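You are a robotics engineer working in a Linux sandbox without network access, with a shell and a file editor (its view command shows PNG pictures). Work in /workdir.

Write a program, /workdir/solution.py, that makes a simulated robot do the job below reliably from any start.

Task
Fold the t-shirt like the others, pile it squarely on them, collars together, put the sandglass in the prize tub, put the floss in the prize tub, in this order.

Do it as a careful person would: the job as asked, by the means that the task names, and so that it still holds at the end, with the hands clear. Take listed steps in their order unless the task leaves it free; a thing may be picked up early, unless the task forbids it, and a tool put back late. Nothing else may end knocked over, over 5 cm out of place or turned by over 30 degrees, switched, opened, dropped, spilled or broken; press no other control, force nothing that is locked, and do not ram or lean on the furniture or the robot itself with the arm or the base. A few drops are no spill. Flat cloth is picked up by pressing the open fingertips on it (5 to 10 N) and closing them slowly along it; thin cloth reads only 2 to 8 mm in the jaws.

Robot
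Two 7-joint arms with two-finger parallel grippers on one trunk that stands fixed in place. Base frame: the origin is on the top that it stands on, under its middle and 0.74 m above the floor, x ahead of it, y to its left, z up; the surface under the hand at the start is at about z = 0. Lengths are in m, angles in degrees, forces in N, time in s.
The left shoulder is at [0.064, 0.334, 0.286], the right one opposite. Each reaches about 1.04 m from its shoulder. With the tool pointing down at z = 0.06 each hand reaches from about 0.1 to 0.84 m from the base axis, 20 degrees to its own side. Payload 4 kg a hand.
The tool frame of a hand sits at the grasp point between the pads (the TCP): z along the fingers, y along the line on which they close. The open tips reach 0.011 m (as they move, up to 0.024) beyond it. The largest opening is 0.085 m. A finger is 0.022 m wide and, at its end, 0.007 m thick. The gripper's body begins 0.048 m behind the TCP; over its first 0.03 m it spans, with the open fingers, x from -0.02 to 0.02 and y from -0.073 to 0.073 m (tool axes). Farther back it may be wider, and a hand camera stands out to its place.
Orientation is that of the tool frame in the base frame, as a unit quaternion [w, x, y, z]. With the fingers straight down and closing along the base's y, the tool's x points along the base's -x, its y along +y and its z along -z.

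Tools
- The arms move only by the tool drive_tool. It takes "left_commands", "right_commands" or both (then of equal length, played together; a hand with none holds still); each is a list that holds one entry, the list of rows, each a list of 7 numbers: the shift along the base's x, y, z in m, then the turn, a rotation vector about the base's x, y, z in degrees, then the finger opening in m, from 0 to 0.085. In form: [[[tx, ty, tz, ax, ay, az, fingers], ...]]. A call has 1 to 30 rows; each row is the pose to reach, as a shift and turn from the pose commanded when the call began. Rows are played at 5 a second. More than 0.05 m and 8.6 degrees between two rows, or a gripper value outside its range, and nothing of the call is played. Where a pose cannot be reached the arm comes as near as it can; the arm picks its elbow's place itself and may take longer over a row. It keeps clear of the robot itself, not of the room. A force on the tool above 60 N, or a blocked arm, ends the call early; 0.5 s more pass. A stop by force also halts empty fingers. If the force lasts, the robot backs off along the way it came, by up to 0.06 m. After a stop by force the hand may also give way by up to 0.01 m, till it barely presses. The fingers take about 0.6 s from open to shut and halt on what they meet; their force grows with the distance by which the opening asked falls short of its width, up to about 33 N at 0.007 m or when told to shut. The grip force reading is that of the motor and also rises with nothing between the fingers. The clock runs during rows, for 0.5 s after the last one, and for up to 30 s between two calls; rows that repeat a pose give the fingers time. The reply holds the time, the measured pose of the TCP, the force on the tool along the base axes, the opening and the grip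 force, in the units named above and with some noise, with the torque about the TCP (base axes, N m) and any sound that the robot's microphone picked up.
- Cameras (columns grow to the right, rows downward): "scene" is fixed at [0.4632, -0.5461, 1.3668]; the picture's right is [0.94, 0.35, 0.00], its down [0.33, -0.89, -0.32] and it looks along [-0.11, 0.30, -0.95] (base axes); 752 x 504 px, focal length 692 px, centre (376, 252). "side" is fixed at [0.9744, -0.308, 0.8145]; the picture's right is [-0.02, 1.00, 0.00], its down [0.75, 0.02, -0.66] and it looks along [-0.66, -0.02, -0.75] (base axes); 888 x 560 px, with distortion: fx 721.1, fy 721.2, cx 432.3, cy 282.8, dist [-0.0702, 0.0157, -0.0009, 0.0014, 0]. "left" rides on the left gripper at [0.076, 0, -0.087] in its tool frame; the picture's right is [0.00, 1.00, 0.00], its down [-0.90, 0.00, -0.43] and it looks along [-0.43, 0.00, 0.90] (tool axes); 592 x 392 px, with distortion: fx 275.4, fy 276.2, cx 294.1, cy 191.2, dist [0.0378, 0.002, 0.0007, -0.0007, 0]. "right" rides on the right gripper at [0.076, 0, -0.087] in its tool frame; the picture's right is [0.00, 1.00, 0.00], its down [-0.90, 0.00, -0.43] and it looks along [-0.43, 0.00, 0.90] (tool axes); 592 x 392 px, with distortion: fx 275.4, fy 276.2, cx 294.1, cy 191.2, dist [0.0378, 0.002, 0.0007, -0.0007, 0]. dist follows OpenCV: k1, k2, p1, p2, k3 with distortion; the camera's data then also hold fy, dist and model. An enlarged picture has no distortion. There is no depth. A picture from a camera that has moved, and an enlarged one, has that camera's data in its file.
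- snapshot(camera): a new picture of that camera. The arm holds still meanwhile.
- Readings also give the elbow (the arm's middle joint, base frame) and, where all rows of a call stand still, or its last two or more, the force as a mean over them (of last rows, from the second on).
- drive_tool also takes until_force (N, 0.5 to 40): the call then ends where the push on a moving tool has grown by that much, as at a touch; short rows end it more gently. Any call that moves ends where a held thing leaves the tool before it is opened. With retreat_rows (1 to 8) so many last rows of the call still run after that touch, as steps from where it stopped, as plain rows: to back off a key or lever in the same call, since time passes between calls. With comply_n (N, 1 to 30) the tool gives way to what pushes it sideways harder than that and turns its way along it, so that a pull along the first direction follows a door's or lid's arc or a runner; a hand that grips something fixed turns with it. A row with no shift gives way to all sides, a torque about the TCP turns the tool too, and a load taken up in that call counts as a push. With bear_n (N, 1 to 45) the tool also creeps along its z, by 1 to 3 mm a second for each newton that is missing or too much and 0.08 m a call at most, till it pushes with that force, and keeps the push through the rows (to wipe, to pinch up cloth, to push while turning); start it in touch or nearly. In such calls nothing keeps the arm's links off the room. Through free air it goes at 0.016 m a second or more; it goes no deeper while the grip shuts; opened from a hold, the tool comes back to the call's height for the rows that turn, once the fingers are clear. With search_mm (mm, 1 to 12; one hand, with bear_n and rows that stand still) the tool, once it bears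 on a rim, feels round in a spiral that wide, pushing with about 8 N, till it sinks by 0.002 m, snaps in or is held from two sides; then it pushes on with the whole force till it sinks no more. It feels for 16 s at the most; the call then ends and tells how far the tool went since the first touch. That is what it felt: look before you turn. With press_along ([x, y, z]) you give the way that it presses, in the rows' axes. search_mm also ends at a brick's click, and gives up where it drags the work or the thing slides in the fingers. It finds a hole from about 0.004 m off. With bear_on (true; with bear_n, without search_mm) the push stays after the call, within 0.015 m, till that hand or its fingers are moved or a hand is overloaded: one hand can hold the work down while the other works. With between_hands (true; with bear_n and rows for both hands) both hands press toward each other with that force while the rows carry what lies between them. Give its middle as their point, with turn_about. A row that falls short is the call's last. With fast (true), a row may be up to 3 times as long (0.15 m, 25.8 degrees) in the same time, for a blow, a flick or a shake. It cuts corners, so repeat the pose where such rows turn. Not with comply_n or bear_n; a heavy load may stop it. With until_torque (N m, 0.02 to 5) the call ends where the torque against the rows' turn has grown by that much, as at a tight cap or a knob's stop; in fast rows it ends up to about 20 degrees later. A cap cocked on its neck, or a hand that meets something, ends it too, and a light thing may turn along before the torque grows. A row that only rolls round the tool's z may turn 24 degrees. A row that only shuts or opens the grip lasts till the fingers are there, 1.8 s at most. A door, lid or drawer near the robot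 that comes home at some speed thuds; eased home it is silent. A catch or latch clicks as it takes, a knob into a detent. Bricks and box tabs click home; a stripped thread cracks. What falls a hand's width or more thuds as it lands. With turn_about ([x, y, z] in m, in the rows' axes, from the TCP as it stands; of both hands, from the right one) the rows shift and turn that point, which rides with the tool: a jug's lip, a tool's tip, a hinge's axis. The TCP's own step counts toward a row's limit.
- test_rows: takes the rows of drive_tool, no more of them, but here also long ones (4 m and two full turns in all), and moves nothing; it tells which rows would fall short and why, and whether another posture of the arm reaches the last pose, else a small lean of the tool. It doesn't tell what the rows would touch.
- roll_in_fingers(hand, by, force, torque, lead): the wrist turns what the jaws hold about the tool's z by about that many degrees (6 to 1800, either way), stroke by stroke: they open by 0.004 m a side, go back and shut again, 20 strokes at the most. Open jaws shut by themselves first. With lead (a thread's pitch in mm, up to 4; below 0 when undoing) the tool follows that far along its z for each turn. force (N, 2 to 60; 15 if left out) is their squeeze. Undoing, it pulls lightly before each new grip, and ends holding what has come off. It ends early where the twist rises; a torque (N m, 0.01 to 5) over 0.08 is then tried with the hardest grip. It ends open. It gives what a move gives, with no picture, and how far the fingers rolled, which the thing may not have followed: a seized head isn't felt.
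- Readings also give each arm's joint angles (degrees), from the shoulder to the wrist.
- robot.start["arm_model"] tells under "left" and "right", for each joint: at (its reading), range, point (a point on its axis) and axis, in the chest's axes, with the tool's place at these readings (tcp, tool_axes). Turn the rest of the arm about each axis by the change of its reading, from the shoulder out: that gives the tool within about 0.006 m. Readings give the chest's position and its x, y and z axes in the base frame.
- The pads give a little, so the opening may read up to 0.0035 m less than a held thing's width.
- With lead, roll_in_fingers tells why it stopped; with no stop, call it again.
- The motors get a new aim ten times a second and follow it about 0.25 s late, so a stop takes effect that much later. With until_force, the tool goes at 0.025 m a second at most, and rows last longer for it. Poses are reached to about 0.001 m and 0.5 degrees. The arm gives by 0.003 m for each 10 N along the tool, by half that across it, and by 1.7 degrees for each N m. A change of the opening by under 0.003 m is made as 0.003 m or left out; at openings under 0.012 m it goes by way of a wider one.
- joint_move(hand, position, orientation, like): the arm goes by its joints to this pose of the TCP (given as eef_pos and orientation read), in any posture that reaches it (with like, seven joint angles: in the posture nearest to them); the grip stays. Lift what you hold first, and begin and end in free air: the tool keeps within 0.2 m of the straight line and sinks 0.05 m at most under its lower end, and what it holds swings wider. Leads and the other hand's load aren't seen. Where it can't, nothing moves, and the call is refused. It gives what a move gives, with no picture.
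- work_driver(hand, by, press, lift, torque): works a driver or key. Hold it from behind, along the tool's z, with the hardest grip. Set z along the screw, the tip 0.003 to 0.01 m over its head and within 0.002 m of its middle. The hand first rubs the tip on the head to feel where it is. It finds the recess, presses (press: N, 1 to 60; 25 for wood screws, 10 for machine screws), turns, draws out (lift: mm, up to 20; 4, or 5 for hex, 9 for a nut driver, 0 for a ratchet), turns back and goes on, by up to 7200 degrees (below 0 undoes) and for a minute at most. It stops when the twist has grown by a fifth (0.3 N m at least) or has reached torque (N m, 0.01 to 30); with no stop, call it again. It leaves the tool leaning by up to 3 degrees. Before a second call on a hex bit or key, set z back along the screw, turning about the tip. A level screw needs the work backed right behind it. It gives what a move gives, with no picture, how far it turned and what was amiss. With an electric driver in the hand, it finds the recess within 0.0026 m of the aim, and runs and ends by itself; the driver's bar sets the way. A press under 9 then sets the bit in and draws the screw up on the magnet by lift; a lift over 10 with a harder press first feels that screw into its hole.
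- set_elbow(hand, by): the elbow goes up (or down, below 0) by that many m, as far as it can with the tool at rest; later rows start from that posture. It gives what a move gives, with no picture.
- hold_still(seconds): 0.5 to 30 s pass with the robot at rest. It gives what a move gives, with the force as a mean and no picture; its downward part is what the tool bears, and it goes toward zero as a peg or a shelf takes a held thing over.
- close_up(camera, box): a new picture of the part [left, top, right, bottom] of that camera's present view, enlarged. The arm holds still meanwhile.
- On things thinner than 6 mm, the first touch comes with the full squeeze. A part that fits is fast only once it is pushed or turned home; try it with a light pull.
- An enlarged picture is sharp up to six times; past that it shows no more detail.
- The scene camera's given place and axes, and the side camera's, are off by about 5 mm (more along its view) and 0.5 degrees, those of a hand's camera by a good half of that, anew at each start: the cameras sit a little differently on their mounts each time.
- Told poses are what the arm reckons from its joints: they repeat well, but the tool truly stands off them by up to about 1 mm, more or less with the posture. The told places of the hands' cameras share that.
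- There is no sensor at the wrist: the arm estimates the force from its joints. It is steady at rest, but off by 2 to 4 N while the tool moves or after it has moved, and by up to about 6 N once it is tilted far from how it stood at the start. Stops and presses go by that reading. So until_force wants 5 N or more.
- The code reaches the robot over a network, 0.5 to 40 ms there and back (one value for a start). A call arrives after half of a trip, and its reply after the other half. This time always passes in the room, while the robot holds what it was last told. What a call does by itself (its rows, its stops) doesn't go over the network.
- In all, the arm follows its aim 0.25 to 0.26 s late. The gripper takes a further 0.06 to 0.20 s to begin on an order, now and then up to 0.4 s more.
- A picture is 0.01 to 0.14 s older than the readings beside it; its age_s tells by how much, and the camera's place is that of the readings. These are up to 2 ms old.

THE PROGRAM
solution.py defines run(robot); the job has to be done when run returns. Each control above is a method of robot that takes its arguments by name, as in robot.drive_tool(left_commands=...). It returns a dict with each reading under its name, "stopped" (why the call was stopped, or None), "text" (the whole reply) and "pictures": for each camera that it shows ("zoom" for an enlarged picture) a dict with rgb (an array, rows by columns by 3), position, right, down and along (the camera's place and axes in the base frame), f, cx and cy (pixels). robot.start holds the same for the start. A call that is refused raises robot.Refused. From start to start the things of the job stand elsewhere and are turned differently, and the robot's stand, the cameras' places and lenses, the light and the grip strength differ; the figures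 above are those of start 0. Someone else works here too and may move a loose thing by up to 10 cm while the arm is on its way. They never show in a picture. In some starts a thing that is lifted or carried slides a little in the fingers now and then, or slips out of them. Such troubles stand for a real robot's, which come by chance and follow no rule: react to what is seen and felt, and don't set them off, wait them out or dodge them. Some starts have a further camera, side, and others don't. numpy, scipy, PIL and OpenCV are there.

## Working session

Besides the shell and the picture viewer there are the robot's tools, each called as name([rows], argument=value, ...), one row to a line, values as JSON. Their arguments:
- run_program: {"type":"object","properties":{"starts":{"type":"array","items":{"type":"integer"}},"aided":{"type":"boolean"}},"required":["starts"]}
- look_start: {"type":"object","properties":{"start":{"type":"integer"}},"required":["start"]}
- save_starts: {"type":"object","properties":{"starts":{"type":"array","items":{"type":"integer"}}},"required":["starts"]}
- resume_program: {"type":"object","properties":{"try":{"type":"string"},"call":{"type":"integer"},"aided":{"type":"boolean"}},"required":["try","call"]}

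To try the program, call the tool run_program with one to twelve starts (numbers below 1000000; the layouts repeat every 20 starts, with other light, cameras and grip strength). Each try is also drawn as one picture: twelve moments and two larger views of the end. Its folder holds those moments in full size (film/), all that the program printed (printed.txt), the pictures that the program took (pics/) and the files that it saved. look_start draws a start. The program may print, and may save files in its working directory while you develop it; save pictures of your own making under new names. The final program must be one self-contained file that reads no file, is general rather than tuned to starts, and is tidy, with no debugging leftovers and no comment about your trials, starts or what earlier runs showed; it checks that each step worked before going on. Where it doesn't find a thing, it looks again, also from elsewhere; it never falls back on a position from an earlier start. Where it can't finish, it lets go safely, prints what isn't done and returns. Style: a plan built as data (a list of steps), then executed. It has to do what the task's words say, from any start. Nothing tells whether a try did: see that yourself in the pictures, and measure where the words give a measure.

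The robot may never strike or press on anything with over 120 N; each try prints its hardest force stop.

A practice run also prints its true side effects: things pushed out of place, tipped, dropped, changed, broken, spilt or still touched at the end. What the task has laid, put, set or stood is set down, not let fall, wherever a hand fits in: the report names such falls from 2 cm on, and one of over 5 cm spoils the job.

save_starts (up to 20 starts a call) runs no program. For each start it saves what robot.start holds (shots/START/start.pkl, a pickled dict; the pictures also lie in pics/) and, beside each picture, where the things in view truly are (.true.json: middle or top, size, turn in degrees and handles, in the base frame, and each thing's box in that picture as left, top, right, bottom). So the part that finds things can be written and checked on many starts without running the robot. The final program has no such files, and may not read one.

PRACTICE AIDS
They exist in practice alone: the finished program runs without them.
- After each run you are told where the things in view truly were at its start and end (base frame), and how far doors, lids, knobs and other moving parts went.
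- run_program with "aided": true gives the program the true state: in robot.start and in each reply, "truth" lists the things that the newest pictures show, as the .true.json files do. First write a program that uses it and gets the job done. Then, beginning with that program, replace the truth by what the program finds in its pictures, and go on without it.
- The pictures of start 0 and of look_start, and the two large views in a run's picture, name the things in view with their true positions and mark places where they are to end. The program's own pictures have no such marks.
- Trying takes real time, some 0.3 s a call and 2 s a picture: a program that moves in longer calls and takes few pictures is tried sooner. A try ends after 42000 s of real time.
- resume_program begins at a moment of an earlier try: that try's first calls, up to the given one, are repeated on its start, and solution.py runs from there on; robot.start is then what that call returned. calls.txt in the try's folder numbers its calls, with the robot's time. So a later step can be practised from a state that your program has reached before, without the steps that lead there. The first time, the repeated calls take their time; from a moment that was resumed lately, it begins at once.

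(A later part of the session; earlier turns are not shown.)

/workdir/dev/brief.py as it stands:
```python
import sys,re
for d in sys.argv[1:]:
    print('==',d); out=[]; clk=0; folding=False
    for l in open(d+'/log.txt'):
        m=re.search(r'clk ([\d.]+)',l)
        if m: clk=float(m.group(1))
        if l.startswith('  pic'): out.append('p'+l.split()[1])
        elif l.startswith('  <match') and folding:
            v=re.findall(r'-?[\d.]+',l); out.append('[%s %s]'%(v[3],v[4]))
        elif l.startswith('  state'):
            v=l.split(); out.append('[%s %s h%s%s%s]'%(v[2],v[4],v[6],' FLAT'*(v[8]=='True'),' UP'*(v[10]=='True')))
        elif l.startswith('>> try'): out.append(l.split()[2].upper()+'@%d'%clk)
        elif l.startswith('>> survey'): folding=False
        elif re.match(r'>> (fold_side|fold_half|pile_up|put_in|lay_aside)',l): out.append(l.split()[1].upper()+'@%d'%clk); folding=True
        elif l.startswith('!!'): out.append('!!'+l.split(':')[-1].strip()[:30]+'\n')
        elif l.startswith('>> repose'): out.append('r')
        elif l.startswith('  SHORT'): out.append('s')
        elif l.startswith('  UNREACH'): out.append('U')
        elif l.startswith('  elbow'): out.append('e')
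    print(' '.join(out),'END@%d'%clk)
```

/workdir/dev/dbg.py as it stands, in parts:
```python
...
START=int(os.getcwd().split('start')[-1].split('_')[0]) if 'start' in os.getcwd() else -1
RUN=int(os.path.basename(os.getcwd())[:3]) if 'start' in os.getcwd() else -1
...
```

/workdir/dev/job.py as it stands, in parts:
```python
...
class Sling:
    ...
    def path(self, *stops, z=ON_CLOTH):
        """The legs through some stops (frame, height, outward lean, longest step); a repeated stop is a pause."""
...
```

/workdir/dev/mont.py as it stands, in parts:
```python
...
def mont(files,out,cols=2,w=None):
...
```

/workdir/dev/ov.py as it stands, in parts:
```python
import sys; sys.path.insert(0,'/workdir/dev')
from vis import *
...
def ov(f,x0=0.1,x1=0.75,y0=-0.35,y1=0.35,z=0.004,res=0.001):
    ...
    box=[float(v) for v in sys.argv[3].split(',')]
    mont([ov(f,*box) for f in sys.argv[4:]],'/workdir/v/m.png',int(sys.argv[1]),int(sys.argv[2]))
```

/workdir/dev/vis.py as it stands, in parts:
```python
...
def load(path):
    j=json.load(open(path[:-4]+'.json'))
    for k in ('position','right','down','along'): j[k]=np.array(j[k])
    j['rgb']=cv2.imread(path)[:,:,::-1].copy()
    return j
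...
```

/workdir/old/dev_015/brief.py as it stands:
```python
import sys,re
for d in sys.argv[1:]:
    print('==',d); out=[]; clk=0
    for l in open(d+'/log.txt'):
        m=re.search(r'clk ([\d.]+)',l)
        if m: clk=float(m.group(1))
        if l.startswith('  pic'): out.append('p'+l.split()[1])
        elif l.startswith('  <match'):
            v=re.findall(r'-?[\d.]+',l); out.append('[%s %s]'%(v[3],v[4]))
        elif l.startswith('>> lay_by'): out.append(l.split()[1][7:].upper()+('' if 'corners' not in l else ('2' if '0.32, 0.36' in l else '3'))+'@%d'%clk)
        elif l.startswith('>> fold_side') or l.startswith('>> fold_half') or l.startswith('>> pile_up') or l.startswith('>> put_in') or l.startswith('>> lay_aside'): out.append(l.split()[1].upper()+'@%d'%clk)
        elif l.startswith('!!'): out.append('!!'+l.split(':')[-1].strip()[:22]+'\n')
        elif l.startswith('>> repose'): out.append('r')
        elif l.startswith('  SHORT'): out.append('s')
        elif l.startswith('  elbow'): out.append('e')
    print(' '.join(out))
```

run_program(starts=[67,69,70,71,72,73,74,75,76,77,78,79])

```text
start 67: the program ran to its end; ended at 460 s after 219 calls; force stops 0; side effects: none; picture: runs/017_start67/film.png
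truly, at the start (base frame, m): orange t-shirt middle [0.42, -0.033, 0.035], its own corners (two of the hem, then the upper outer ends) [[0.413, -0.077, 0.001], [0.393, -0.027, 0.002], [0.411, 0.083, 0.001], [0.478, -0.073, 0.001]], the middle of its top edge [0.421, -0.003, 0.056], 18% lying open; sandglass middle [0.539, -0.237, 0.041], turned -90.0 degrees; prize tub top [0.397, -0.289, 0.006], turned 73.0 degrees; floss middle [0.538, -0.299, 0.027], turned -90.0 degrees; white gift tray middle [0.539, -0.271, 0.006], turned -90.0 degrees; prize tub middle [0.397, -0.289, 0.019], turned 73.0 degrees
truly, at the end (base frame, m): orange t-shirt middle [0.395, 0.009, 0.014], its own corners (two of the hem, then the upper outer ends) [[0.218, -0.119, 0.002], [0.373, -0.016, 0.006], [0.596, 0.204, 0.007], [0.274, -0.123, 0.001]], the middle of its top edge [0.5, -0.025, 0.002], 39% lying open; sandglass middle [0.539, -0.237, 0.041], turned -90.0 degrees; prize tub top [0.397, -0.289, 0.006], turned 73.0 degrees; floss middle [0.538, -0.299, 0.027], turned -90.0 degrees; folded orange t-shirt middle [0.509, 0.4, 0.041], turned 80.0 degrees; folded orange t-shirt middle [0.51, 0.401, 0.02], turned 78.0 degrees; white pile board middle [0.511, 0.396, 0.005], turned 79.0 degrees; prize tub middle [0.397, -0.289, 0.019], turned 73.0 degrees; white gift tray middle [0.539, -0.271, 0.006], turned -90.0 degrees
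spread the t-shirt face down: the shirt does not come to lie flat
spread the t-shirt face down: time cap
spread the t-shirt face down: time cap
spread the t-shirt face down: time cap
spread the t-shirt face down: time cap
spread the t-shirt face down: time cap
spread the t-shirt face down: time cap
spread the t-shirt face down: time cap
Not done: spread the t-shirt face down; fold in its right side; fold in its left side; fold it in half; lay it on the pile; put the sandglass in the prize tub; put the floss in the prize tub

start 69: the program ran to its end; ended at 460 s after 276 calls; force stops 2, the hardest at 62 N; side effects: pressed on the robot itself with the arm or base; picture: runs/017_start69/film.png
truly, at the start (base frame, m): orange t-shirt middle [0.423, -0.111, 0.032], its own corners (two of the hem, then the upper outer ends) [[0.344, -0.115, 0.001], [0.416, -0.107, 0.001], [0.472, -0.209, 0.001], [0.368, -0.034, 0.001]], the middle of its top edge [0.507, -0.133, 0.005], 20% lying open; sandglass middle [0.527, -0.405, 0.041], turned -38.0 degrees; prize tub top [0.396, -0.437, 0.006], turned 99.0 degrees; floss middle [0.576, -0.443, 0.027], turned -38.0 degrees; prize tub middle [0.396, -0.437, 0.019], turned 99.0 degrees; white gift tray middle [0.554, -0.426, 0.006], turned -38.0 degrees
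truly, at the end (base frame, m): orange t-shirt middle [0.377, -0.053, 0.007], its own corners (two of the hem, then the upper outer ends) [[0.555, 0.149, 0.002], [0.619, -0.166, 0.002], [0.302, -0.308, 0.008], [0.233, 0.128, 0.012]], the middle of its top edge [0.246, -0.091, 0.002], 82% lying open; sandglass middle [0.527, -0.405, 0.041], turned -38.0 degrees; prize tub top [0.396, -0.437, 0.006], turned 99.0 degrees; floss middle [0.576, -0.443, 0.027], turned -38.0 degrees; folded orange t-shirt middle [0.49, 0.302, 0.041], turned 82.0 degrees; folded orange t-shirt middle [0.492, 0.304, 0.02], turned 79.0 degrees; prize tub middle [0.396, -0.437, 0.019], turned 99.0 degrees; white pile board middle [0.492, 0.298, 0.005], turned 80.0 degrees; white gift tray middle [0.554, -0.426, 0.006], turned -38.0 degrees
spread the t-shirt face down: time cap
spread the t-shirt face down: time cap
spread the t-shirt face down: time cap
spread the t-shirt face down: time cap
spread the t-shirt face down: time cap
spread the t-shirt face down: time cap
spread the t-shirt face down: time cap
spread the t-shirt face down: time cap
Not done: spread the t-shirt face down; fold in its right side; fold in its left side; fold it in half; lay it on the pile; put the sandglass in the prize tub; put the floss in the prize tub

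start 70: the program ran to its end; ended at 453 s after 253 calls; force stops 0; side effects: none; picture: runs/017_start70/film.png
truly, at the start (base frame, m): orange t-shirt middle [0.47, -0.033, 0.035], its own corners (two of the hem, then the upper outer ends) [[0.463, -0.077, 0.001], [0.443, -0.027, 0.002], [0.461, 0.083, 0.001], [0.528, -0.073, 0.001]], the middle of its top edge [0.471, -0.003, 0.056], 18% lying open; sandglass middle [0.63, -0.298, 0.041], turned 146.0 degrees; prize tub top [0.425, -0.341, 0.006], turned 104.0 degrees; floss middle [0.579, -0.263, 0.027], turned 146.0 degrees; prize tub middle [0.425, -0.341, 0.019], turned 104.0 degrees; white gift tray middle [0.602, -0.279, 0.006], turned 146.0 degrees
truly, at the end (base frame, m): orange t-shirt middle [0.431, -0.031, 0.014], its own corners (two of the hem, then the upper outer ends) [[0.274, -0.122, 0.002], [0.369, -0.116, 0.039], [0.644, 0.063, 0.014], [0.319, -0.166, 0.007]], the middle of its top edge [0.495, 0.004, 0.002], 36% lying open; sandglass middle [0.63, -0.298, 0.041], turned 146.0 degrees; prize tub top [0.425, -0.341, 0.006], turned 104.0 degrees; floss middle [0.579, -0.263, 0.027], turned 146.0 degrees; folded orange t-shirt middle [0.483, 0.369, 0.041], turned 66.0 degrees; folded orange t-shirt middle [0.484, 0.36, 0.02], turned 64.0 degrees; prize tub middle [0.425, -0.341, 0.019], turned 104.0 degrees; white pile board middle [0.484, 0.365, 0.005], turned 65.0 degrees; white gift tray middle [0.602, -0.279, 0.006], turned 146.0 degrees
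spread the t-shirt face down: the shirt does not come to lie flat
spread the t-shirt face down: time cap
spread the t-shirt face down: time cap
spread the t-shirt face down: time cap
spread the t-shirt face down: time cap
spread the t-shirt face down: time cap
spread the t-shirt face down: time cap
spread the t-shirt face down: time cap
Not done: spread the t-shirt face down; fold in its right side; fold in its left side; fold it in half; lay it on the pile; put the sandglass in the prize tub; put the floss in the prize tub

start 71: the program ran to its end; ended at 448 s after 217 calls; force stops 0; side effects: none; picture: runs/017_start71/film.png
truly, at the start (base frame, m): orange t-shirt middle [0.47, 0.043, 0.035], its own corners (two of the hem, then the upper outer ends) [[0.477, 0.087, 0.001], [0.497, 0.037, 0.002], [0.479, -0.073, 0.001], [0.412, 0.083, 0.001]], the middle of its top edge [0.469, 0.013, 0.056], 19% lying open; sandglass middle [0.605, -0.257, 0.041], turned -84.0 degrees; prize tub top [0.463, -0.288, 0.006], turned 92.0 degrees; floss middle [0.612, -0.319, 0.027], turned -84.0 degrees; prize tub middle [0.463, -0.288, 0.019], turned 92.0 degrees; white gift tray middle [0.609, -0.291, 0.006], turned -84.0 degrees; folded orange t-shirt middle [0.491, 0.419, 0.041], turned 76.0 degrees; folded orange t-shirt middle [0.493, 0.418, 0.02], turned 74.0 degrees; white pile board middle [0.493, 0.416, 0.005], turned 75.0 degrees
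truly, at the end (base frame, m): orange t-shirt middle [0.36, 0.065, 0.012], its own corners (two of the hem, then the upper outer ends) [[0.308, 0.305, 0.006], [0.478, 0.09, 0.002], [0.306, -0.215, 0.015], [0.328, 0.247, 0.001]], the middle of its top edge [0.385, 0.003, 0.002], 35% lying open; sandglass middle [0.605, -0.257, 0.041], turned -84.0 degrees; prize tub top [0.463, -0.288, 0.006], turned 92.0 degrees; floss middle [0.612, -0.319, 0.027], turned -84.0 degrees; folded orange t-shirt middle [0.491, 0.419, 0.041], turned 76.0 degrees; folded orange t-shirt middle [0.493, 0.418, 0.02], turned 74.0 degrees; white pile board middle [0.493, 0.416, 0.005], turned 75.0 degrees; prize tub middle [0.463, -0.288, 0.019], turned 92.0 degrees; white gift tray middle [0.609, -0.291, 0.006], turned -84.0 degrees
truly, parts that move: locker six door turns from 0 (shut) to 88 (open) degrees: 0 at the start, 0 to 0 on the way, 0 at the end
spread the t-shirt face down: the shirt does not come to lie flat
spread the t-shirt face down: time cap
spread the t-shirt face down: time cap
spread the t-shirt face down: time cap
spread the t-shirt face down: time cap
spread the t-shirt face down: time cap
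spread the t-shirt face down: time cap
spread the t-shirt face down: time cap
Not done: spread the t-shirt face down; fold in its right side; fold in its left side; fold it in half; lay it on the pile; put the sandglass in the prize tub; put the floss in the prize tub

start 72: the program ran to its end; ended at 599 s after 274 calls; force stops 0; side effects: none; picture: runs/017_start72/film.png
truly, at the start (base frame, m): orange t-shirt middle [0.367, -0.079, 0.032], its own corners (two of the hem, then the upper outer ends) [[0.446, -0.075, 0.001], [0.374, -0.083, 0.001], [0.318, 0.019, 0.001], [0.422, -0.156, 0.001]], the middle of its top edge [0.283, -0.057, 0.005], 21% lying open; sandglass middle [0.501, -0.4, 0.041], turned -66.0 degrees; prize tub top [0.327, -0.398, 0.006], turned 94.0 degrees; floss middle [0.526, -0.457, 0.027], turned -66.0 degrees; prize tub middle [0.327, -0.398, 0.019], turned 94.0 degrees; white gift tray middle [0.515, -0.431, 0.006], turned -66.0 degrees
truly, at the end (base frame, m): orange t-shirt middle [0.292, -0.043, 0.013], its own corners (two of the hem, then the upper outer ends) [[0.168, 0.084, 0.023], [0.432, 0.166, 0.005], [0.217, 0.091, 0.01], [0.357, -0.188, 0.002]], the middle of its top edge [0.311, -0.142, 0.023], 42% lying open; sandglass middle [0.501, -0.4, 0.041], turned -66.0 degrees; prize tub top [0.327, -0.398, 0.006], turned 94.0 degrees; floss middle [0.526, -0.457, 0.027], turned -66.0 degrees; folded orange t-shirt middle [0.405, 0.326, 0.041], turned 95.0 degrees; folded orange t-shirt middle [0.404, 0.32, 0.02], turned 93.0 degrees; white pile board middle [0.408, 0.324, 0.005], turned 94.0 degrees; white gift tray middle [0.515, -0.431, 0.006], turned -66.0 degrees; prize tub middle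 [0.327, -0.398, 0.019], turned 94.0 degrees
lay it on the pile: the shirt does not lie squarely on the pile
spread the t-shirt face down: time cap
spread the t-shirt face down: time cap
spread the t-shirt face down: time cap
spread the t-shirt face down: time cap
spread the t-shirt face down: time cap
spread the t-shirt face down: time cap
spread the t-shirt face down: time cap
spread the t-shirt face down: time cap
Not done: spread the t-shirt face down; fold in its right side; fold in its left side; fold it in half; lay it on the pile; put the sandglass in the prize tub; put the floss in the prize tub

start 73: the program ran to its end; ended at 447 s after 306 calls; force stops 0; side effects: none; picture: runs/017_start73/film.png
truly, at the start (base frame, m): orange t-shirt middle [0.37, -0.033, 0.035], its own corners (two of the hem, then the upper outer ends) [[0.363, -0.077, 0.001], [0.343, -0.027, 0.002], [0.361, 0.083, 0.001], [0.428, -0.073, 0.001]], the middle of its top edge [0.371, -0.003, 0.056], 18% lying open; sandglass middle [0.56, -0.409, 0.041], turned 151.0 degrees; prize tub top [0.354, -0.339, 0.006], turned 80.0 degrees; floss middle [0.506, -0.379, 0.027], turned 151.0 degrees; white gift tray middle [0.531, -0.392, 0.006], turned 151.0 degrees; prize tub middle [0.354, -0.339, 0.019], turned 80.0 degrees
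truly, at the end (base frame, m): orange t-shirt middle [0.377, 0.017, 0.006], its own corners (two of the hem, then the upper outer ends) [[0.642, -0.034, 0.0], [0.397, -0.248, 0.004], [0.115, -0.041, 0.005], [0.469, 0.261, 0.006]], the middle of its top edge [0.341, 0.047, 0.002], 80% lying open; sandglass middle [0.56, -0.409, 0.041], turned 151.0 degrees; prize tub top [0.354, -0.339, 0.006], turned 80.0 degrees; floss middle [0.506, -0.379, 0.027], turned 151.0 degrees; folded orange t-shirt middle [0.416, 0.409, 0.041], turned 121.0 degrees; folded orange t-shirt middle [0.42, 0.411, 0.02], turned 119.0 degrees; white pile board middle [0.42, 0.408, 0.005], turned 120.0 degrees; white gift tray middle [0.531, -0.392, 0.006], turned 151.0 degrees; prize tub middle [0.354, -0.339, 0.019], turned 80.0 degrees
spread the t-shirt face down: time cap
spread the t-shirt face down: time cap
spread the t-shirt face down: time cap
spread the t-shirt face down: time cap
spread the t-shirt face down: time cap
spread the t-shirt face down: time cap
spread the t-shirt face down: time cap
spread the t-shirt face down: time cap
Not done: spread the t-shirt face down; fold in its right side; fold in its left side; fold it in half; lay it on the pile; put the sandglass in the prize tub; put the floss in the prize tub

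start 74: the program ran to its end; ended at 464 s after 215 calls; force stops 0; side effects: none; picture: runs/017_start74/film.png
truly, at the start (base frame, m): orange t-shirt middle [0.47, 0.017, 0.035], its own corners (two of the hem, then the upper outer ends) [[0.463, -0.027, 0.001], [0.443, 0.023, 0.002], [0.461, 0.133, 0.001], [0.528, -0.023, 0.001]], the middle of its top edge [0.471, 0.047, 0.056], 18% lying open; sandglass middle [0.607, -0.319, 0.041], turned -43.0 degrees; prize tub top [0.436, -0.283, 0.006], turned 89.0 degrees; floss middle [0.653, -0.361, 0.027], turned -43.0 degrees; prize tub middle [0.436, -0.283, 0.019], turned 89.0 degrees
truly, at the end (base frame, m): orange t-shirt middle [0.367, -0.008, 0.004], its own corners (two of the hem, then the upper outer ends) [[0.567, 0.187, 0.006], [0.256, 0.243, 0.004], [0.195, -0.086, 0.006], [0.46, -0.14, 0.013]], the middle of its top edge [0.332, -0.204, 0.002], 93% lying open; sandglass middle [0.607, -0.319, 0.041], turned -43.0 degrees; prize tub top [0.436, -0.283, 0.006], turned 89.0 degrees; floss middle [0.653, -0.361, 0.027], turned -43.0 degrees; folded orange t-shirt middle [0.513, 0.419, 0.041], turned 120.0 degrees; folded orange t-shirt middle [0.518, 0.421, 0.02], turned 118.0 degrees; white pile board middle [0.517, 0.418, 0.005], turned 119.0 degrees; prize tub middle [0.436, -0.283, 0.019], turned 89.0 degrees; white gift tray middle [0.632, -0.342, 0.006], turned -43.0 degrees
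truly, parts that move: locker six door turns from 0 (shut) to 88 (open) degrees: 0 at the start, 0 to 0 on the way, 0 at the end
spread the t-shirt face down: the shirt does not come to lie flat
spread the t-shirt face down: time cap
spread the t-shirt face down: time cap
spread the t-shirt face down: time cap
spread the t-shirt face down: time cap
spread the t-shirt face down: time cap
spread the t-shirt face down: time cap
spread the t-shirt face down: time cap
Not done: spread the t-shirt face down; fold in its right side; fold in its left side; fold it in half; lay it on the pile; put the sandglass in the prize tub; put the floss in the prize tub

start 75: the program ran to its end; ended at 448 s after 209 calls; force stops 0; side effects: none; picture: runs/017_start75/film.png
truly, at the start (base frame, m): orange t-shirt middle [0.473, -0.011, 0.032], its own corners (two of the hem, then the upper outer ends) [[0.394, -0.015, 0.001], [0.466, -0.007, 0.001], [0.522, -0.109, 0.001], [0.418, 0.066, 0.001]], the middle of its top edge [0.557, -0.033, 0.005], 20% lying open; sandglass middle [0.574, -0.329, 0.041], turned 83.0 degrees; prize tub top [0.448, -0.286, 0.006], turned 86.0 degrees; floss middle [0.582, -0.267, 0.027], turned 83.0 degrees; prize tub middle [0.448, -0.286, 0.019], turned 86.0 degrees; folded orange t-shirt middle [0.534, 0.423, 0.041], turned 99.0 degrees; folded orange t-shirt middle [0.535, 0.414, 0.02], turned 96.0 degrees; white gift tray middle [0.578, -0.295, 0.006], turned 83.0 degrees; white pile board middle [0.538, 0.42, 0.005], turned 98.0 degrees
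truly, at the end (base frame, m): orange t-shirt middle [0.472, 0.035, 0.004], its own corners (two of the hem, then the upper outer ends) [[0.243, -0.126, 0.003], [0.252, 0.185, 0.002], [0.566, 0.263, 0.009], [0.548, -0.144, 0.001]], the middle of its top edge [0.674, 0.035, 0.002], 96% lying open; sandglass middle [0.574, -0.329, 0.041], turned 83.0 degrees; prize tub top [0.448, -0.286, 0.006], turned 86.0 degrees; floss middle [0.582, -0.267, 0.027], turned 83.0 degrees; folded orange t-shirt middle [0.534, 0.423, 0.041], turned 99.0 degrees; folded orange t-shirt middle [0.535, 0.414, 0.02], turned 96.0 degrees; prize tub middle [0.448, -0.286, 0.019], turned 86.0 degrees; white pile board middle [0.538, 0.42, 0.005], turned 98.0 degrees; white gift tray middle [0.578, -0.295, 0.006], turned 83.0 degrees
truly, parts that move: locker six door turns from 0 (shut) to 88 (open) degrees: 0 at the start, 0 to 0 on the way, 0 at the end
spread the t-shirt face down: the shirt does not come to lie flat
spread the t-shirt face down: time cap
spread the t-shirt face down: time cap
spread the t-shirt face down: time cap
spread the t-shirt face down: time cap
spread the t-shirt face down: time cap
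spread the t-shirt face down: time cap
spread the t-shirt face down: time cap
Not done: spread the t-shirt face down; fold in its right side; fold in its left side; fold it in half; lay it on the pile; put the sandglass in the prize tub; put the floss in the prize tub

start 76: the program ran to its end; ended at 455 s after 207 calls; force stops 0; side effects: none; picture: runs/017_start76/film.png
truly, at the start (base frame, m): orange t-shirt middle [0.423, -0.011, 0.032], its own corners (two of the hem, then the upper outer ends) [[0.344, -0.015, 0.001], [0.416, -0.007, 0.001], [0.472, -0.109, 0.001], [0.368, 0.066, 0.001]], the middle of its top edge [0.507, -0.033, 0.005], 20% lying open; sandglass middle [0.585, -0.325, 0.041], turned -98.0 degrees; prize tub top [0.405, -0.319, 0.006], turned 55.0 degrees; floss middle [0.575, -0.386, 0.027], turned -98.0 degrees; prize tub middle [0.405, -0.319, 0.019], turned 55.0 degrees; white gift tray middle [0.58, -0.358, 0.006], turned -98.0 degrees
truly, at the end (base frame, m): orange t-shirt middle [0.445, -0.007, 0.005], its own corners (two of the hem, then the upper outer ends) [[0.223, -0.172, 0.01], [0.219, 0.139, 0.013], [0.529, 0.154, 0.001], [0.56, -0.169, 0.017]], the middle of its top edge [0.65, -0.003, 0.004], 93% lying open; sandglass middle [0.585, -0.325, 0.041], turned -98.0 degrees; prize tub top [0.405, -0.319, 0.006], turned 55.0 degrees; floss middle [0.575, -0.386, 0.027], turned -98.0 degrees; folded orange t-shirt middle [0.42, 0.382, 0.041], turned 87.0 degrees; folded orange t-shirt middle [0.421, 0.382, 0.02], turned 84.0 degrees; white pile board middle [0.422, 0.379, 0.005], turned 85.0 degrees; prize tub middle [0.405, -0.319, 0.019], turned 55.0 degrees; white gift tray middle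 [0.58, -0.358, 0.006], turned -98.0 degrees
truly, parts that move: locker six door turns from 0 (shut) to 88 (open) degrees: 0 at the start, 0 to 0 on the way, 0 at the end
spread the t-shirt face down: the shirt does not come to lie flat
spread the t-shirt face down: time cap
spread the t-shirt face down: time cap
spread the t-shirt face down: time cap
spread the t-shirt face down: time cap
spread the t-shirt face down: time cap
spread the t-shirt face down: time cap
spread the t-shirt face down: time cap
Not done: spread the t-shirt face down; fold in its right side; fold in its left side; fold it in half; lay it on the pile; put the sandglass in the prize tub; put the floss in the prize tub

start 77: the program ran to its end; ended at 456 s after 218 calls; force stops 0; side effects: none; picture: runs/017_start77/film.png
truly, at the start (base frame, m): orange t-shirt middle [0.47, 0.067, 0.035], its own corners (two of the hem, then the upper outer ends) [[0.463, 0.023, 0.001], [0.443, 0.073, 0.002], [0.461, 0.183, 0.001], [0.528, 0.027, 0.001]], the middle of its top edge [0.471, 0.097, 0.056], 18% lying open; sandglass middle [0.609, -0.221, 0.041], turned 104.0 degrees; prize tub top [0.435, -0.248, 0.006], turned 74.0 degrees; floss middle [0.594, -0.161, 0.027], turned 104.0 degrees; prize tub middle [0.435, -0.248, 0.019], turned 74.0 degrees; white gift tray middle [0.601, -0.188, 0.006], turned 104.0 degrees
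truly, at the end (base frame, m): orange t-shirt middle [0.422, 0.088, 0.005], its own corners (two of the hem, then the upper outer ends) [[0.632, 0.256, 0.002], [0.634, -0.067, 0.008], [0.297, -0.153, 0.015], [0.291, 0.326, 0.006]], the middle of its top edge [0.388, 0.083, 0.002], 80% lying open; sandglass middle [0.609, -0.221, 0.041], turned 104.0 degrees; prize tub top [0.435, -0.249, 0.006], turned 73.0 degrees; floss middle [0.594, -0.161, 0.027], turned 104.0 degrees; folded orange t-shirt middle [0.494, 0.514, 0.041], turned 107.0 degrees; prize tub middle [0.435, -0.249, 0.019], turned 73.0 degrees; folded orange t-shirt middle [0.496, 0.507, 0.02], turned 104.0 degrees; white pile board middle [0.498, 0.512, 0.005], turned 105.0 degrees; white gift tray middle [0.601, -0.188, 0.006], turned 104.0 degrees
truly, parts that move: locker six door turns from 0 (shut) to 88 (open) degrees: 0 at the start, 0 to 0 on the way, 0 at the end
spread the t-shirt face down: the shirt does not come to lie flat
spread the t-shirt face down: time cap
spread the t-shirt face down: time cap
spread the t-shirt face down: time cap
spread the t-shirt face down: time cap
spread the t-shirt face down: time cap
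spread the t-shirt face down: time cap
spread the t-shirt face down: time cap
Not done: spread the t-shirt face down; fold in its right side; fold in its left side; fold it in half; lay it on the pile; put the sandglass in the prize tub; put the floss in the prize tub

start 78: the program ran to its end; ended at 275 s after 147 calls; force stops 0; side effects: none; picture: runs/017_start78/film.png
truly, at the start (base frame, m): orange t-shirt middle [0.47, 0.043, 0.035], its own corners (two of the hem, then the upper outer ends) [[0.477, 0.087, 0.001], [0.497, 0.037, 0.002], [0.479, -0.073, 0.001], [0.412, 0.083, 0.001]], the middle of its top edge [0.469, 0.013, 0.056], 19% lying open; sandglass middle [0.583, -0.316, 0.041], turned 19.0 degrees; prize tub top [0.451, -0.251, 0.006], turned 79.0 degrees; floss middle [0.641, -0.296, 0.027], turned 19.0 degrees; prize tub middle [0.451, -0.251, 0.019], turned 79.0 degrees; white gift tray middle [0.615, -0.305, 0.006], turned 19.0 degrees
truly, at the end (base frame, m): orange t-shirt middle [0.499, 0.478, 0.065], its own corners (two of the hem, then the upper outer ends) [[0.383, 0.445, 0.066], [0.385, 0.5, 0.058], [0.512, 0.47, 0.056], [0.5, 0.423, 0.061]], the middle of its top edge [0.393, 0.469, 0.07], 27% lying open; sandglass middle [0.429, -0.271, 0.041], turned 78.0 degrees; prize tub top [0.451, -0.251, 0.006], turned 79.0 degrees; floss middle [0.462, -0.231, 0.027], turned 79.0 degrees; folded orange t-shirt middle [0.489, 0.482, 0.041], turned 96.0 degrees; folded orange t-shirt middle [0.489, 0.475, 0.02], turned 93.0 degrees; prize tub middle [0.451, -0.251, 0.019], turned 79.0 degrees; white pile board middle [0.493, 0.479, 0.005], turned 95.0 degrees; white gift tray middle [0.615, -0.305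, 0.006], turned 19.0 degrees

start 79: the program ran to its end; ended at 331 s after 166 calls; force stops 0; side effects: none; picture: runs/017_start79/film.png
truly, at the start (base frame, m): orange t-shirt middle [0.47, 0.017, 0.035], its own corners (two of the hem, then the upper outer ends) [[0.463, -0.027, 0.001], [0.443, 0.023, 0.002], [0.461, 0.133, 0.001], [0.528, -0.023, 0.001]], the middle of its top edge [0.471, 0.047, 0.056], 18% lying open; sandglass middle [0.656, -0.346, 0.041], turned -140.0 degrees; prize tub top [0.456, -0.236, 0.006], turned 88.0 degrees; floss middle [0.609, -0.386, 0.027], turned -140.0 degrees; white gift tray middle [0.63, -0.368, 0.006], turned -140.0 degrees; prize tub middle [0.456, -0.236, 0.019], turned 88.0 degrees
truly, at the end (base frame, m): orange t-shirt middle [0.594, 0.435, 0.068], its own corners (two of the hem, then the upper outer ends) [[0.459, 0.397, 0.07], [0.482, 0.465, 0.064], [0.62, 0.46, 0.064], [0.643, 0.411, 0.056]], the middle of its top edge [0.512, 0.424, 0.066], 28% lying open; sandglass middle [0.436, -0.261, 0.041], turned -93.0 degrees; prize tub top [0.456, -0.236, 0.006], turned 88.0 degrees; floss middle [0.464, -0.215, 0.027], turned -92.0 degrees; folded orange t-shirt middle [0.578, 0.425, 0.041], turned 89.0 degrees; folded orange t-shirt middle [0.58, 0.424, 0.02], turned 86.0 degrees; prize tub middle [0.456, -0.236, 0.019], turned 88.0 degrees; white pile board middle [0.581, 0.422, 0.005], turned 87.0 degrees; white gift tray middle [0.63, -0.368, 0.006], turned -140.0 degrees
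truly, parts that move: lab mailer left inner wall turns from 90 (shut) to 0 (open) degrees: 0 at the start, 0 to 0 on the way, 0 at the end; locker six door turns from 0 (shut) to 88 (open) degrees: 0 at the start, 0 to 0 on the way, 0 at the end
```

```bash
cd /workdir && python3 dev/brief.py runs/017_start*
```

```text
== runs/017_start67
p1 p2 p3 e s p4 [0.239 0.000 h0.196] TIP@14 p5 [0.497 0.000 h0.192] TIP@31 p6 [0.521 0.001 h0.229] ENDS@49 e p7 [0.652 0.004 h0.211] SLEEVES@71 p8 [0.849 0.000 h0.022] SLEEVES@90 p9 [0.863 0.001 h0.020] TIP@113 p10 [0.485 0.018 h0.239] ENDS@133 p11 [0.545 0.000 h0.197 UP] SLEEVES@152 p12 [0.792 0.000 h0.023] SLEEVES@170 p13 [0.801 0.000 h0.022] TIP@192 p14 [0.437 0.008 h0.204] ENDS@214 p15 [0.439 0.006 h0.268] TIP@230 e p16 [0.509 0.015 h0.204] ENDS@252 p17 [0.480 0.009 h0.095] TIP@273 p18 [0.394 0.000 h0.160] ENDS@292 p19 [0.440 0.001 h0.268] TIP@311 !!the shirt does not come to lie
 p20 p21 p22 [0.512 0.002 h0.195] TIP@334 p23 [0.528 0.009 h0.183] ENDS@354 p24 [0.481 0.001 h0.240] TIP@372 e p25 [0.491 0.005 h0.207] ENDS@395 e p26 [0.429 0.002 h0.266] TIP@417 !!time cap
 p27 p28 !!time cap
 p29 p30 !!time cap
 p31 p32 !!time cap
 p33 p34 !!time cap
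 p35 p36 !!time cap
 p37 p38 !!time cap
 !!spread the t-shirt face down; 
 END@460
== runs/017_start69
p1 p2 p3 s p4 [0.263 0.000 h0.203] TIP@13 p5 [0.384 0.008 h0.246] ENDS@31 p6 [0.730 0.004 h0.184 UP] SLEEVES@48 p7 [0.754 0.000 h0.013] HEM@67 e e p8 p9 [1.000 0.015 h0.021 UP] SLEEVES@93 U U U U s r e r s s r e r s s r e r s s e r r p10 p11 [0.856 0.032 h0.029] HEM@152 s e r r s s e r r s s e r r s s e r r s s e r r s s e r r s s e r r s s e r r s SLEEVES@196 s e r r s s e r e r s s r r p12 [0.830 0.005 h0.006] HEM@224 e e p13 p14 [1.000 0.008 h0.017 UP] SLEEVES@250 s r s s r s s r s s r s s r r s s r r s s r r s s e r r s TIP@278 e e p15 [0.505 0.004 h0.198 UP] ENDS@301 r p16 [0.840 0.004 h0.007 UP] HEM@334 e p17 [1.000 0.018 h0.021] SLEEVES@354 e r p18 [0.736 0.002 h0.005] HEM@387 e e p19 p20 [1.000 0.022 h0.022] SLEEVES@410 !!time cap
 e p21 p22 !!time cap
 p23 p24 !!time cap
 p25 p26 !!time cap
 p27 p28 !!time cap
 p29 p30 !!time cap
 p31 p32 !!time cap
 p33 p34 !!time cap
 !!spread the t-shirt face down; 
 END@460
== runs/017_start70
p1 p2 p3 s p4 [0.232 0.000 h0.200] TIP@14 p5 [0.473 0.000 h0.217] TIP@31 p6 [0.478 0.010 h0.175] ENDS@51 p7 [0.758 0.000 h0.011] HEM@70 e U e e p8 [1.000 0.001 h0.009 FLAT UP] HEM@101 p9 [0.987 0.014 h0.011] SLEEVES@124 e p10 [0.702 0.000 h0.017] HEM@144 s r e r U U U U s e r r s s e r r s s e r r s s e r r s SLEEVES@180 s e r r p11 [0.697 0.000 h0.017] HEM@207 s r e r U U U U s e r r s s e r r s s e r r s s e r r s TIP@243 s e r r e p12 [0.500 0.001 h0.209] ENDS@270 p13 [0.464 0.000 h0.077] TIP@292 p14 [0.478 0.007 h0.207] ENDS@310 p15 [0.460 0.001 h0.075] TIP@330 p16 [0.449 0.005 h0.208] ENDS@349 p17 [0.482 0.003 h0.191] TIP@367 p18 [0.461 0.001 h0.201] ENDS@385 p19 [0.437 0.003 h0.066] TIP@404 r !!the shirt does not come to lie
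 p20 p21 !!time cap
 p22 p23 !!time cap
 p24 p25 !!time cap
 p26 p27 !!time cap
 p28 p29 !!time cap
 p30 p31 !!time cap
 p32 p33 !!time cap
 !!spread the t-shirt face down; 
 END@453
== runs/017_start71
r p1 p2 p3 s p4 [0.240 0.000 h0.199] TIP@21 p5 [0.440 0.000 h0.226] TIP@39 U U p6 [0.493 0.008 h0.198] ENDS@63 p7 [0.501 0.014 h0.197] TIP@84 p8 [0.473 0.009 h0.202] ENDS@104 p9 [0.513 0.004 h0.206] TIP@124 p10 [0.439 0.008 h0.208] ENDS@143 p11 [0.525 0.003 h0.203] TIP@161 p12 [0.423 0.010 h0.209] ENDS@182 p13 [0.464 0.003 h0.223] TIP@202 p14 [0.465 0.014 h0.195] ENDS@224 p15 [0.422 0.004 h0.264] TIP@243 p16 [0.443 0.003 h0.167] ENDS@264 p17 [0.421 0.004 h0.263] TIP@283 p18 [0.395 0.002 h0.243] ENDS@304 p19 [0.417 0.002 h0.275] TIP@321 !!the shirt does not come to lie
 p20 p21 p22 p23 [0.404 0.009 h0.201] TIP@343 p24 [0.440 0.014 h0.184] ENDS@365 p25 [0.420 0.004 h0.268] TIP@384 e p26 [0.424 0.011 h0.205] ENDS@406 !!time cap
 p27 p28 !!time cap
 p29 p30 !!time cap
 p31 p32 !!time cap
 p33 p34 !!time cap
 p35 p36 !!time cap
 p37 p38 !!time cap
 !!spread the t-shirt face down; 
 END@447
== runs/017_start72
p1 p2 p3 e s p4 [0.257 0.000 h0.200] TIP@17 e p5 [0.455 0.002 h0.137] ENDS@33 p6 [0.609 0.001 h0.195] SLEEVES@51 p7 [0.633 0.000 h0.193] SLEEVES@69 p8 [0.789 0.001 h0.007] HEM@89 e e p9 [1.000 0.007 h0.016 UP] SLEEVES@113 e p10 [0.790 0.003 h0.006] HEM@134 e e p11 [1.000 0.011 h0.010 FLAT UP] HEM@160 e p12 [1.000 0.010 h0.018] SLEEVES@186 e p13 [0.814 0.001 h0.009] HEM@206 e p14 [1.000 0.008 h0.008 FLAT UP] HEM@229 e p15 FOLD_SIDE@253 p16 [0.997 0.005] FOLD_SIDE@272 p17 [0.997 0.005] FOLD_HALF@285 p18 [0.992 0.002] e PILE_UP@303 e r p19 p20 [1.0 0.037] e p21 !!the shirt does not lie squarel
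 p22 p23 p24 [0.196 0.000 h0.246] TIP@350 e p25 [0.480 0.002 h0.176] ENDS@373 e e r p26 [0.460 0.001 h0.243] TIP@407 e p27 [0.601 0.000 h0.045] ENDS@426 p28 [0.653 0.004 h0.033] SLEEVES@447 p29 [0.485 0.000 h0.081] TIP@467 p30 [0.387 0.000 h0.200] TIP@487 p31 [0.418 0.000 h0.188] TIP@508 p32 [0.513 0.000 h0.210] ENDS@529 p33 [0.655 0.009 h0.029] SLEEVES@552 !!time cap
 p34 p35 !!time cap
 p36 p37 !!time cap
 p38 p39 !!time cap
 p40 p41 !!time cap
 p42 p43 !!time cap
 p44 p45 !!time cap
 p46 p47 !!time cap
 !!spread the t-shirt face down; 
 END@599
== runs/017_start73
p1 p2 p3 e s p4 [0.237 0.000 h0.195] TIP@17 p5 [0.459 0.000 h0.212] TIP@33 p6 [0.464 0.003 h0.226] ENDS@53 e p7 [0.767 0.000 h0.011] HEM@73 U e e U e e U e e U s r r s s r e r s s r e r s s r e r s SLEEVES@118 e p8 [0.776 0.000 h0.011] HEM@135 e U e e U e e U e e U s r r s s r r s s r r s s r r s SLEEVES@175 p9 p10 [0.800 0.000 h0.009] HEM@190 s r e s s r e s s r e s s r e s s r e r s s r e r s s r e r s s r e r s TIP@220 s r e r p11 [0.501 0.008 h0.231] ENDS@242 e p12 [0.573 0.013 h0.211] SLEEVES@264 p13 [0.769 0.001 h0.010] HEM@282 e U e e U e e U e e U s r r s s r r s s r r s s r r s SLEEVES@324 e p14 [0.796 0.001 h0.008] HEM@341 e U e e U e e U e e U s r r s s r r s s r r s s r r s TIP@382 U U U p15 [0.510 0.005 h0.208] ENDS@405 !!time cap
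 p16 p17 !!time cap
 p18 p19 !!time cap
 p20 p21 !!time cap
 p22 p23 !!time cap
 p24 p25 !!time cap
 p26 p27 !!time cap
 p28 p29 !!time cap
 !!spread the t-shirt face down; 
 END@446
== runs/017_start74
p1 p2 p3 s p4 [0.229 0.001 h0.168] TIP@12 p5 [0.528 0.002 h0.213] ENDS@32 p6 [0.679 0.003 h0.205] SLEEVES@50 e p7 [0.825 0.001 h0.006] HEM@70 e e p8 [1.000 0.029 h0.006 UP] SLEEVES@95 e p9 [0.856 0.003 h0.005 UP] HEM@117 e p10 [0.987 0.024 h0.007] SLEEVES@139 e p11 [0.813 0.000 h0.007] HEM@158 e e U e e p12 [1.000 0.033 h0.006 UP] SLEEVES@191 p13 [0.889 0.001 h0.006 UP] HEM@210 e p14 [0.991 0.026 h0.006] SLEEVES@230 e p15 [0.744 0.000 h0.008] HEM@250 e e U e e p16 [0.999 0.018 h0.026 UP] SLEEVES@283 p17 [0.938 0.003 h0.005 UP] HEM@306 e p18 [0.997 0.028 h0.008] SLEEVES@326 e p19 [0.809 0.000 h0.005] HEM@346 e !!the shirt does not come to lie
 p20 p21 p22 [1.000 0.024 h0.004 UP] HEM@376 p23 [1.000 0.026 h0.025] SLEEVES@398 p24 [0.814 0.001 h0.005] HEM@414 e e !!time cap
 p25 p26 !!time cap
 p27 p28 !!time cap
 p29 p30 !!time cap
 p31 p32 !!time cap
 p33 p34 !!time cap
 p35 p36 !!time cap
 !!spread the t-shirt face down; 
 END@464
== runs/017_start75
p1 p2 p3 e s p4 [0.263 0.000 h0.200] TIP@15 U U p5 [0.431 0.000 h0.125] TIP@35 U U p6 [0.414 0.000 h0.155] ENDS@58 r p7 [0.515 0.002 h0.256] TIP@87 U e p8 [0.558 0.005 h0.173] ENDS@112 p9 [0.651 0.013 h0.215 UP] SLEEVES@129 p10 [0.793 0.001 h0.004] HEM@148 p11 [0.997 0.000 h0.003 FLAT UP] HEM@167 p12 [1.000 0.011 h0.020] SLEEVES@193 e p13 [0.800 0.001 h0.005] HEM@216 p14 [1.000 0.000 h0.007 FLAT] HEM@235 p15 [1.000 0.015 h0.020] SLEEVES@256 e e p16 [0.800 0.000 h0.006] HEM@278 p17 [1.000 0.004 h0.008 FLAT] HEM@298 p18 [1.000 0.013 h0.019] SLEEVES@320 e p19 [0.817 0.001 h0.005] HEM@339 !!the shirt does not come to lie
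 p20 p21 p22 [1.000 0.017 h0.021] SLEEVES@365 p23 [0.767 0.000 h0.006] HEM@384 p24 [1.000 0.005 h0.005 FLAT] HEM@403 !!time cap
 p25 p26 !!time cap
 p27 p28 !!time cap
 p29 p30 !!time cap
 p31 p32 !!time cap
 p33 p34 !!time cap
 p35 p36 !!time cap
 !!spread the t-shirt face down; 
 END@448
== runs/017_start76
p1 p2 p3 e s p4 [0.263 0.000 h0.206] TIP@16 p5 [0.515 0.000 h0.192 UP] TIP@35 p6 [0.582 0.001 h0.178 UP] ENDS@55 e p7 [0.766 0.000 h0.007] HEM@81 e e p8 [1.000 0.021 h0.004] SLEEVES@104 p9 [0.852 0.000 h0.006] HEM@122 p10 [1.000 0.011 h0.010 FLAT] HEM@143 s r s e p11 [1.000 0.023 h0.006] SLEEVES@165 e e p12 [0.860 0.009 h0.022] HEM@189 p13 [1.000 0.012 h0.009 UP] SLEEVES@210 p14 [0.948 0.000 h0.011 UP] HEM@227 e e p15 [1.000 0.024 h0.023] SLEEVES@252 e p16 [0.849 0.009 h0.023] HEM@275 p17 [1.000 0.015 h0.006 UP] SLEEVES@296 p18 [0.819 0.000 h0.006] HEM@316 e p19 [1.000 0.017 h0.007 UP] SLEEVES@338 !!the shirt does not come to lie
 p20 p21 p22 [0.806 0.000 h0.007] HEM@362 e p23 [1.000 0.015 h0.020 UP] SLEEVES@386 e p24 [0.998 0.004 h0.006 FLAT UP] HEM@406 e !!time cap
 e p25 p26 !!time cap
 p27 p28 !!time cap
 p29 p30 !!time cap
 p31 p32 !!time cap
 p33 p34 !!time cap
 p35 p36 !!time cap
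 !!spread the t-shirt face down; 
 END@455
== runs/017_start77
r p1 p2 p3 s p4 [0.239 0.000 h0.197] TIP@20 p5 [0.440 0.007 h0.228] ENDS@37 p6 [0.621 0.002 h0.219] SLEEVES@54 p7 [0.849 0.026 h0.028] SLEEVES@72 p8 [0.832 0.002 h0.008] HEM@90 e e p9 p10 [1.000 0.035 h0.028] SLEEVES@115 p11 [0.930 0.011 h0.009] HEM@135 e e p12 p13 [0.999 0.034 h0.025 UP] SLEEVES@159 p14 [0.895 0.013 h0.014 UP] HEM@180 e p15 [1.000 0.034 h0.026] SLEEVES@202 TIP@204 p16 [0.388 0.010 h0.115] ENDS@221 p17 [0.636 0.016 h0.220] SLEEVES@239 p18 [0.781 0.001 h0.023] SLEEVES@256 e r e r p19 [0.803 0.001 h0.015] HEM@299 e e p20 p21 [0.999 0.021 h0.023 UP] SLEEVES@322 p22 [0.875 0.021 h0.014 UP] HEM@343 e !!the shirt does not come to lie
 p23 p24 p25 [1.000 0.024 h0.026] SLEEVES@369 e p26 [0.812 0.001 h0.006] HEM@387 e e p27 p28 [1.000 0.033 h0.027] SLEEVES@412 !!time cap
 e p29 p30 !!time cap
 p31 p32 !!time cap
 p33 p34 !!time cap
 p35 p36 !!time cap
 p37 p38 !!time cap
 p39 p40 !!time cap
 !!spread the t-shirt face down; 
 END@456
== runs/017_start78
p1 p2 p3 s p4 [0.236 0.000 h0.205] TIP@13 p5 [0.375 0.001 h0.243] TIP@31 U U p6 [0.454 0.000 h0.216] ENDS@55 e p7 [0.623 0.000 h0.036] SLEEVES@75 p8 [0.904 0.002 h0.072 UP] SLEEVES@95 e p9 [0.959 0.000 h0.004 UP] HEM@118 e p10 FOLD_SIDE@141 p11 [1.0 0.003] e FOLD_SIDE@156 p12 [0.997 0.002] FOLD_HALF@169 p13 [0.999 0.0] PILE_UP@185 e r p14 p15 [0.999 0.0] r p16 PUT_IN_TUB@229 p17 p18 p19 p20 p21 s p22 PUT_IN_TUB@252 p23 p24 p25 p26 s p27 END@275
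== runs/017_start79
p1 p2 p3 s p4 [0.238 0.000 h0.196] TIP@13 p5 [0.453 0.000 h0.218] ENDS@30 p6 [0.651 0.004 h0.208] SLEEVES@48 p7 [0.825 0.000 h0.017] HEM@67 e e p8 p9 [0.997 0.021 h0.023] SLEEVES@91 e r p10 [0.848 0.007 h0.007] HEM@123 e e p11 p12 [1.000 0.020 h0.005 UP] SLEEVES@147 e r p13 [0.901 0.006 h0.006 UP] HEM@180 e p14 FOLD_SIDE@199 p15 [1.0 0.008] FOLD_SIDE@213 p16 [1.0 0.002] FOLD_HALF@225 p17 [0.999 0.002] PILE_UP@241 e r p18 p19 [1.0 0.005] p20 PUT_IN_TUB@281 p21 p22 p23 p24 p25 s p26 PUT_IN_TUB@305 p27 p28 p29 p30 s p31 END@331
```

```bash
cd /workdir && cat dev/ov.py dev/mont.py dev/vis.py; cat > dev/multi.py <<'E'
# usage: multi.py COLS WIDTH RUN:START:pic[,pic..] ...   top view centred on the camera
import sys,glob; sys.path.insert(0,'/workdir/dev')
from ov import *
ims=[]
R=float(sys.argv[3])
for a in sys.argv[4:]:
    run,st,ps=a.split(':'); fs=sorted(glob.glob(f'/workdir/runs/{int(run):03d}_start{st}/pics/*zoom.png'))
    ns=[]
    for p in ps.split(','):
        ns+=list(range(int(p.split('-')[0]),int(p.split('-')[1])+1)) if '-' in p else [int(p)]
    for n in ns:
        c=load(fs[n-1]); x,y=c['position'][:2]
        o=ov(fs[n-1],x-R,x+R,y-R,y+R,0.005,R/350); cv2.putText(o,f'{st} p{n}',(10,60),0,1.5,(0,0,255),3); ims.append(o)
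mont(ims,'/workdir/v/m.png',int(sys.argv[1]),int(sys.argv[2]))
E
python3 dev/multi.py 4 480 0.32 17:74:8,10,12,14 17:75:11,12,14,15 17:76:8,10,11,13
```

```text
import sys; sys.path.insert(0,'/workdir/dev')
from vis import *
from mont import mont
def ov(f,x0=0.1,x1=0.75,y0=-0.35,y1=0.35,z=0.004,res=0.001):
    c=load(f)
    o=ortho(c,z,x0,x1,y0,y1,res)[:,:,::-1].copy()
    g=o.copy()
    for x in np.arange(np.ceil(x0*10)/10,x1,0.1): r=int(round((x-x0)/res)); cv2.line(g,(0,r),(2000,r),(255,255,255),1); cv2.putText(o,'%.1f'%x,(0,r+12),0,0.4,(0,0,255))
    for y in np.arange(np.ceil(y0*10)/10,y1,0.1): r=int(round((y-y0)/res)); cv2.line(g,(r,0),(r,2000),(255,255,255),1); cv2.putText(o,'%.1f'%y,(r,o.shape[0]-6),0,0.4,(0,0,255))
    o=cv2.addWeighted(o,0.7,g,0.3,0)
    cv2.putText(o,f.replace('runs/','').replace('pics/','')[:-4],(40,14),0,0.45,(0,0,255))
    return o
if __name__=='__main__':
    box=[float(v) for v in sys.argv[3].split(',')]
    mont([ov(f,*box) for f in sys.argv[4:]],'/workdir/v/m.png',int(sys.argv[1]),int(sys.argv[2]))
import sys,cv2,numpy as np,os
def mont(files,out,cols=2,w=None):
    ims=[cv2.imread(f) if isinstance(f,str) else f for f in files]
    w=w or max(i.shape[1] for i in ims)
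    ims=[cv2.resize(i,(w,int(i.shape[0]*w/i.shape[1])),interpolation=cv2.INTER_AREA) for i in ims]
    h=max(i.shape[0] for i in ims)
    ims=[np.vstack([i,np.zeros((h-i.shape[0],w,3),np.uint8)]) for i in ims]
    for i,f in zip(ims,files):
        if isinstance(f,str): cv2.putText(i,os.path.basename(f)[:-4],(4,14),0,0.45,(0,0,255),1)
    while len(ims)%cols: ims.append(ims[0]*0)
    cv2.imwrite(out,np.vstack([np.hstack(ims[i:i+cols]) for i in range(0,len(ims),cols)]))
if __name__=='__main__':
    mont(sys.argv[3:],'/workdir/v/m.png',int(sys.argv[1]),int(sys.argv[2]))
import pickle,json,cv2,numpy as np
def load(path):
    j=json.load(open(path[:-4]+'.json'))
    for k in ('position','right','down','along'): j[k]=np.array(j[k])
    j['rgb']=cv2.imread(path)[:,:,::-1].copy()
    return j
def project(c,P):
    d=np.asarray(P,float)-c['position']
    z=d@c['along']; z=np.where(z>1e-3,z,np.nan)
    x=d@c['right']/z; y=d@c['down']/z
    if c.get('dist') is not None:
        k1,k2,p1,p2,k3=c['dist']; r=x*x+y*y
        s=1+r*(k1+r*(k2+r*k3))
        x,y=x*s+2*p1*x*y+p2*(r+2*x*x), y*s+p1*(r+2*y*y)+2*p2*x*y
    return np.stack([c['cx']+c['f']*x,c['cy']+c.get('fy',c['f'])*y],-1)
def ortho(c,z=0,x0=-0.1,x1=0.8,y0=-0.65,y1=0.65,res=0.002):
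    X,Y=np.meshgrid(np.arange(x0,x1,res),np.arange(y0,y1,res),indexing='ij')
    uv=np.nan_to_num(project(c,np.stack([X,Y,X*0+z],-1)),nan=-10).astype(np.float32)
    return cv2.remap(c['rgb'],uv[...,0],uv[...,1],cv2.INTER_LINEAR)
```

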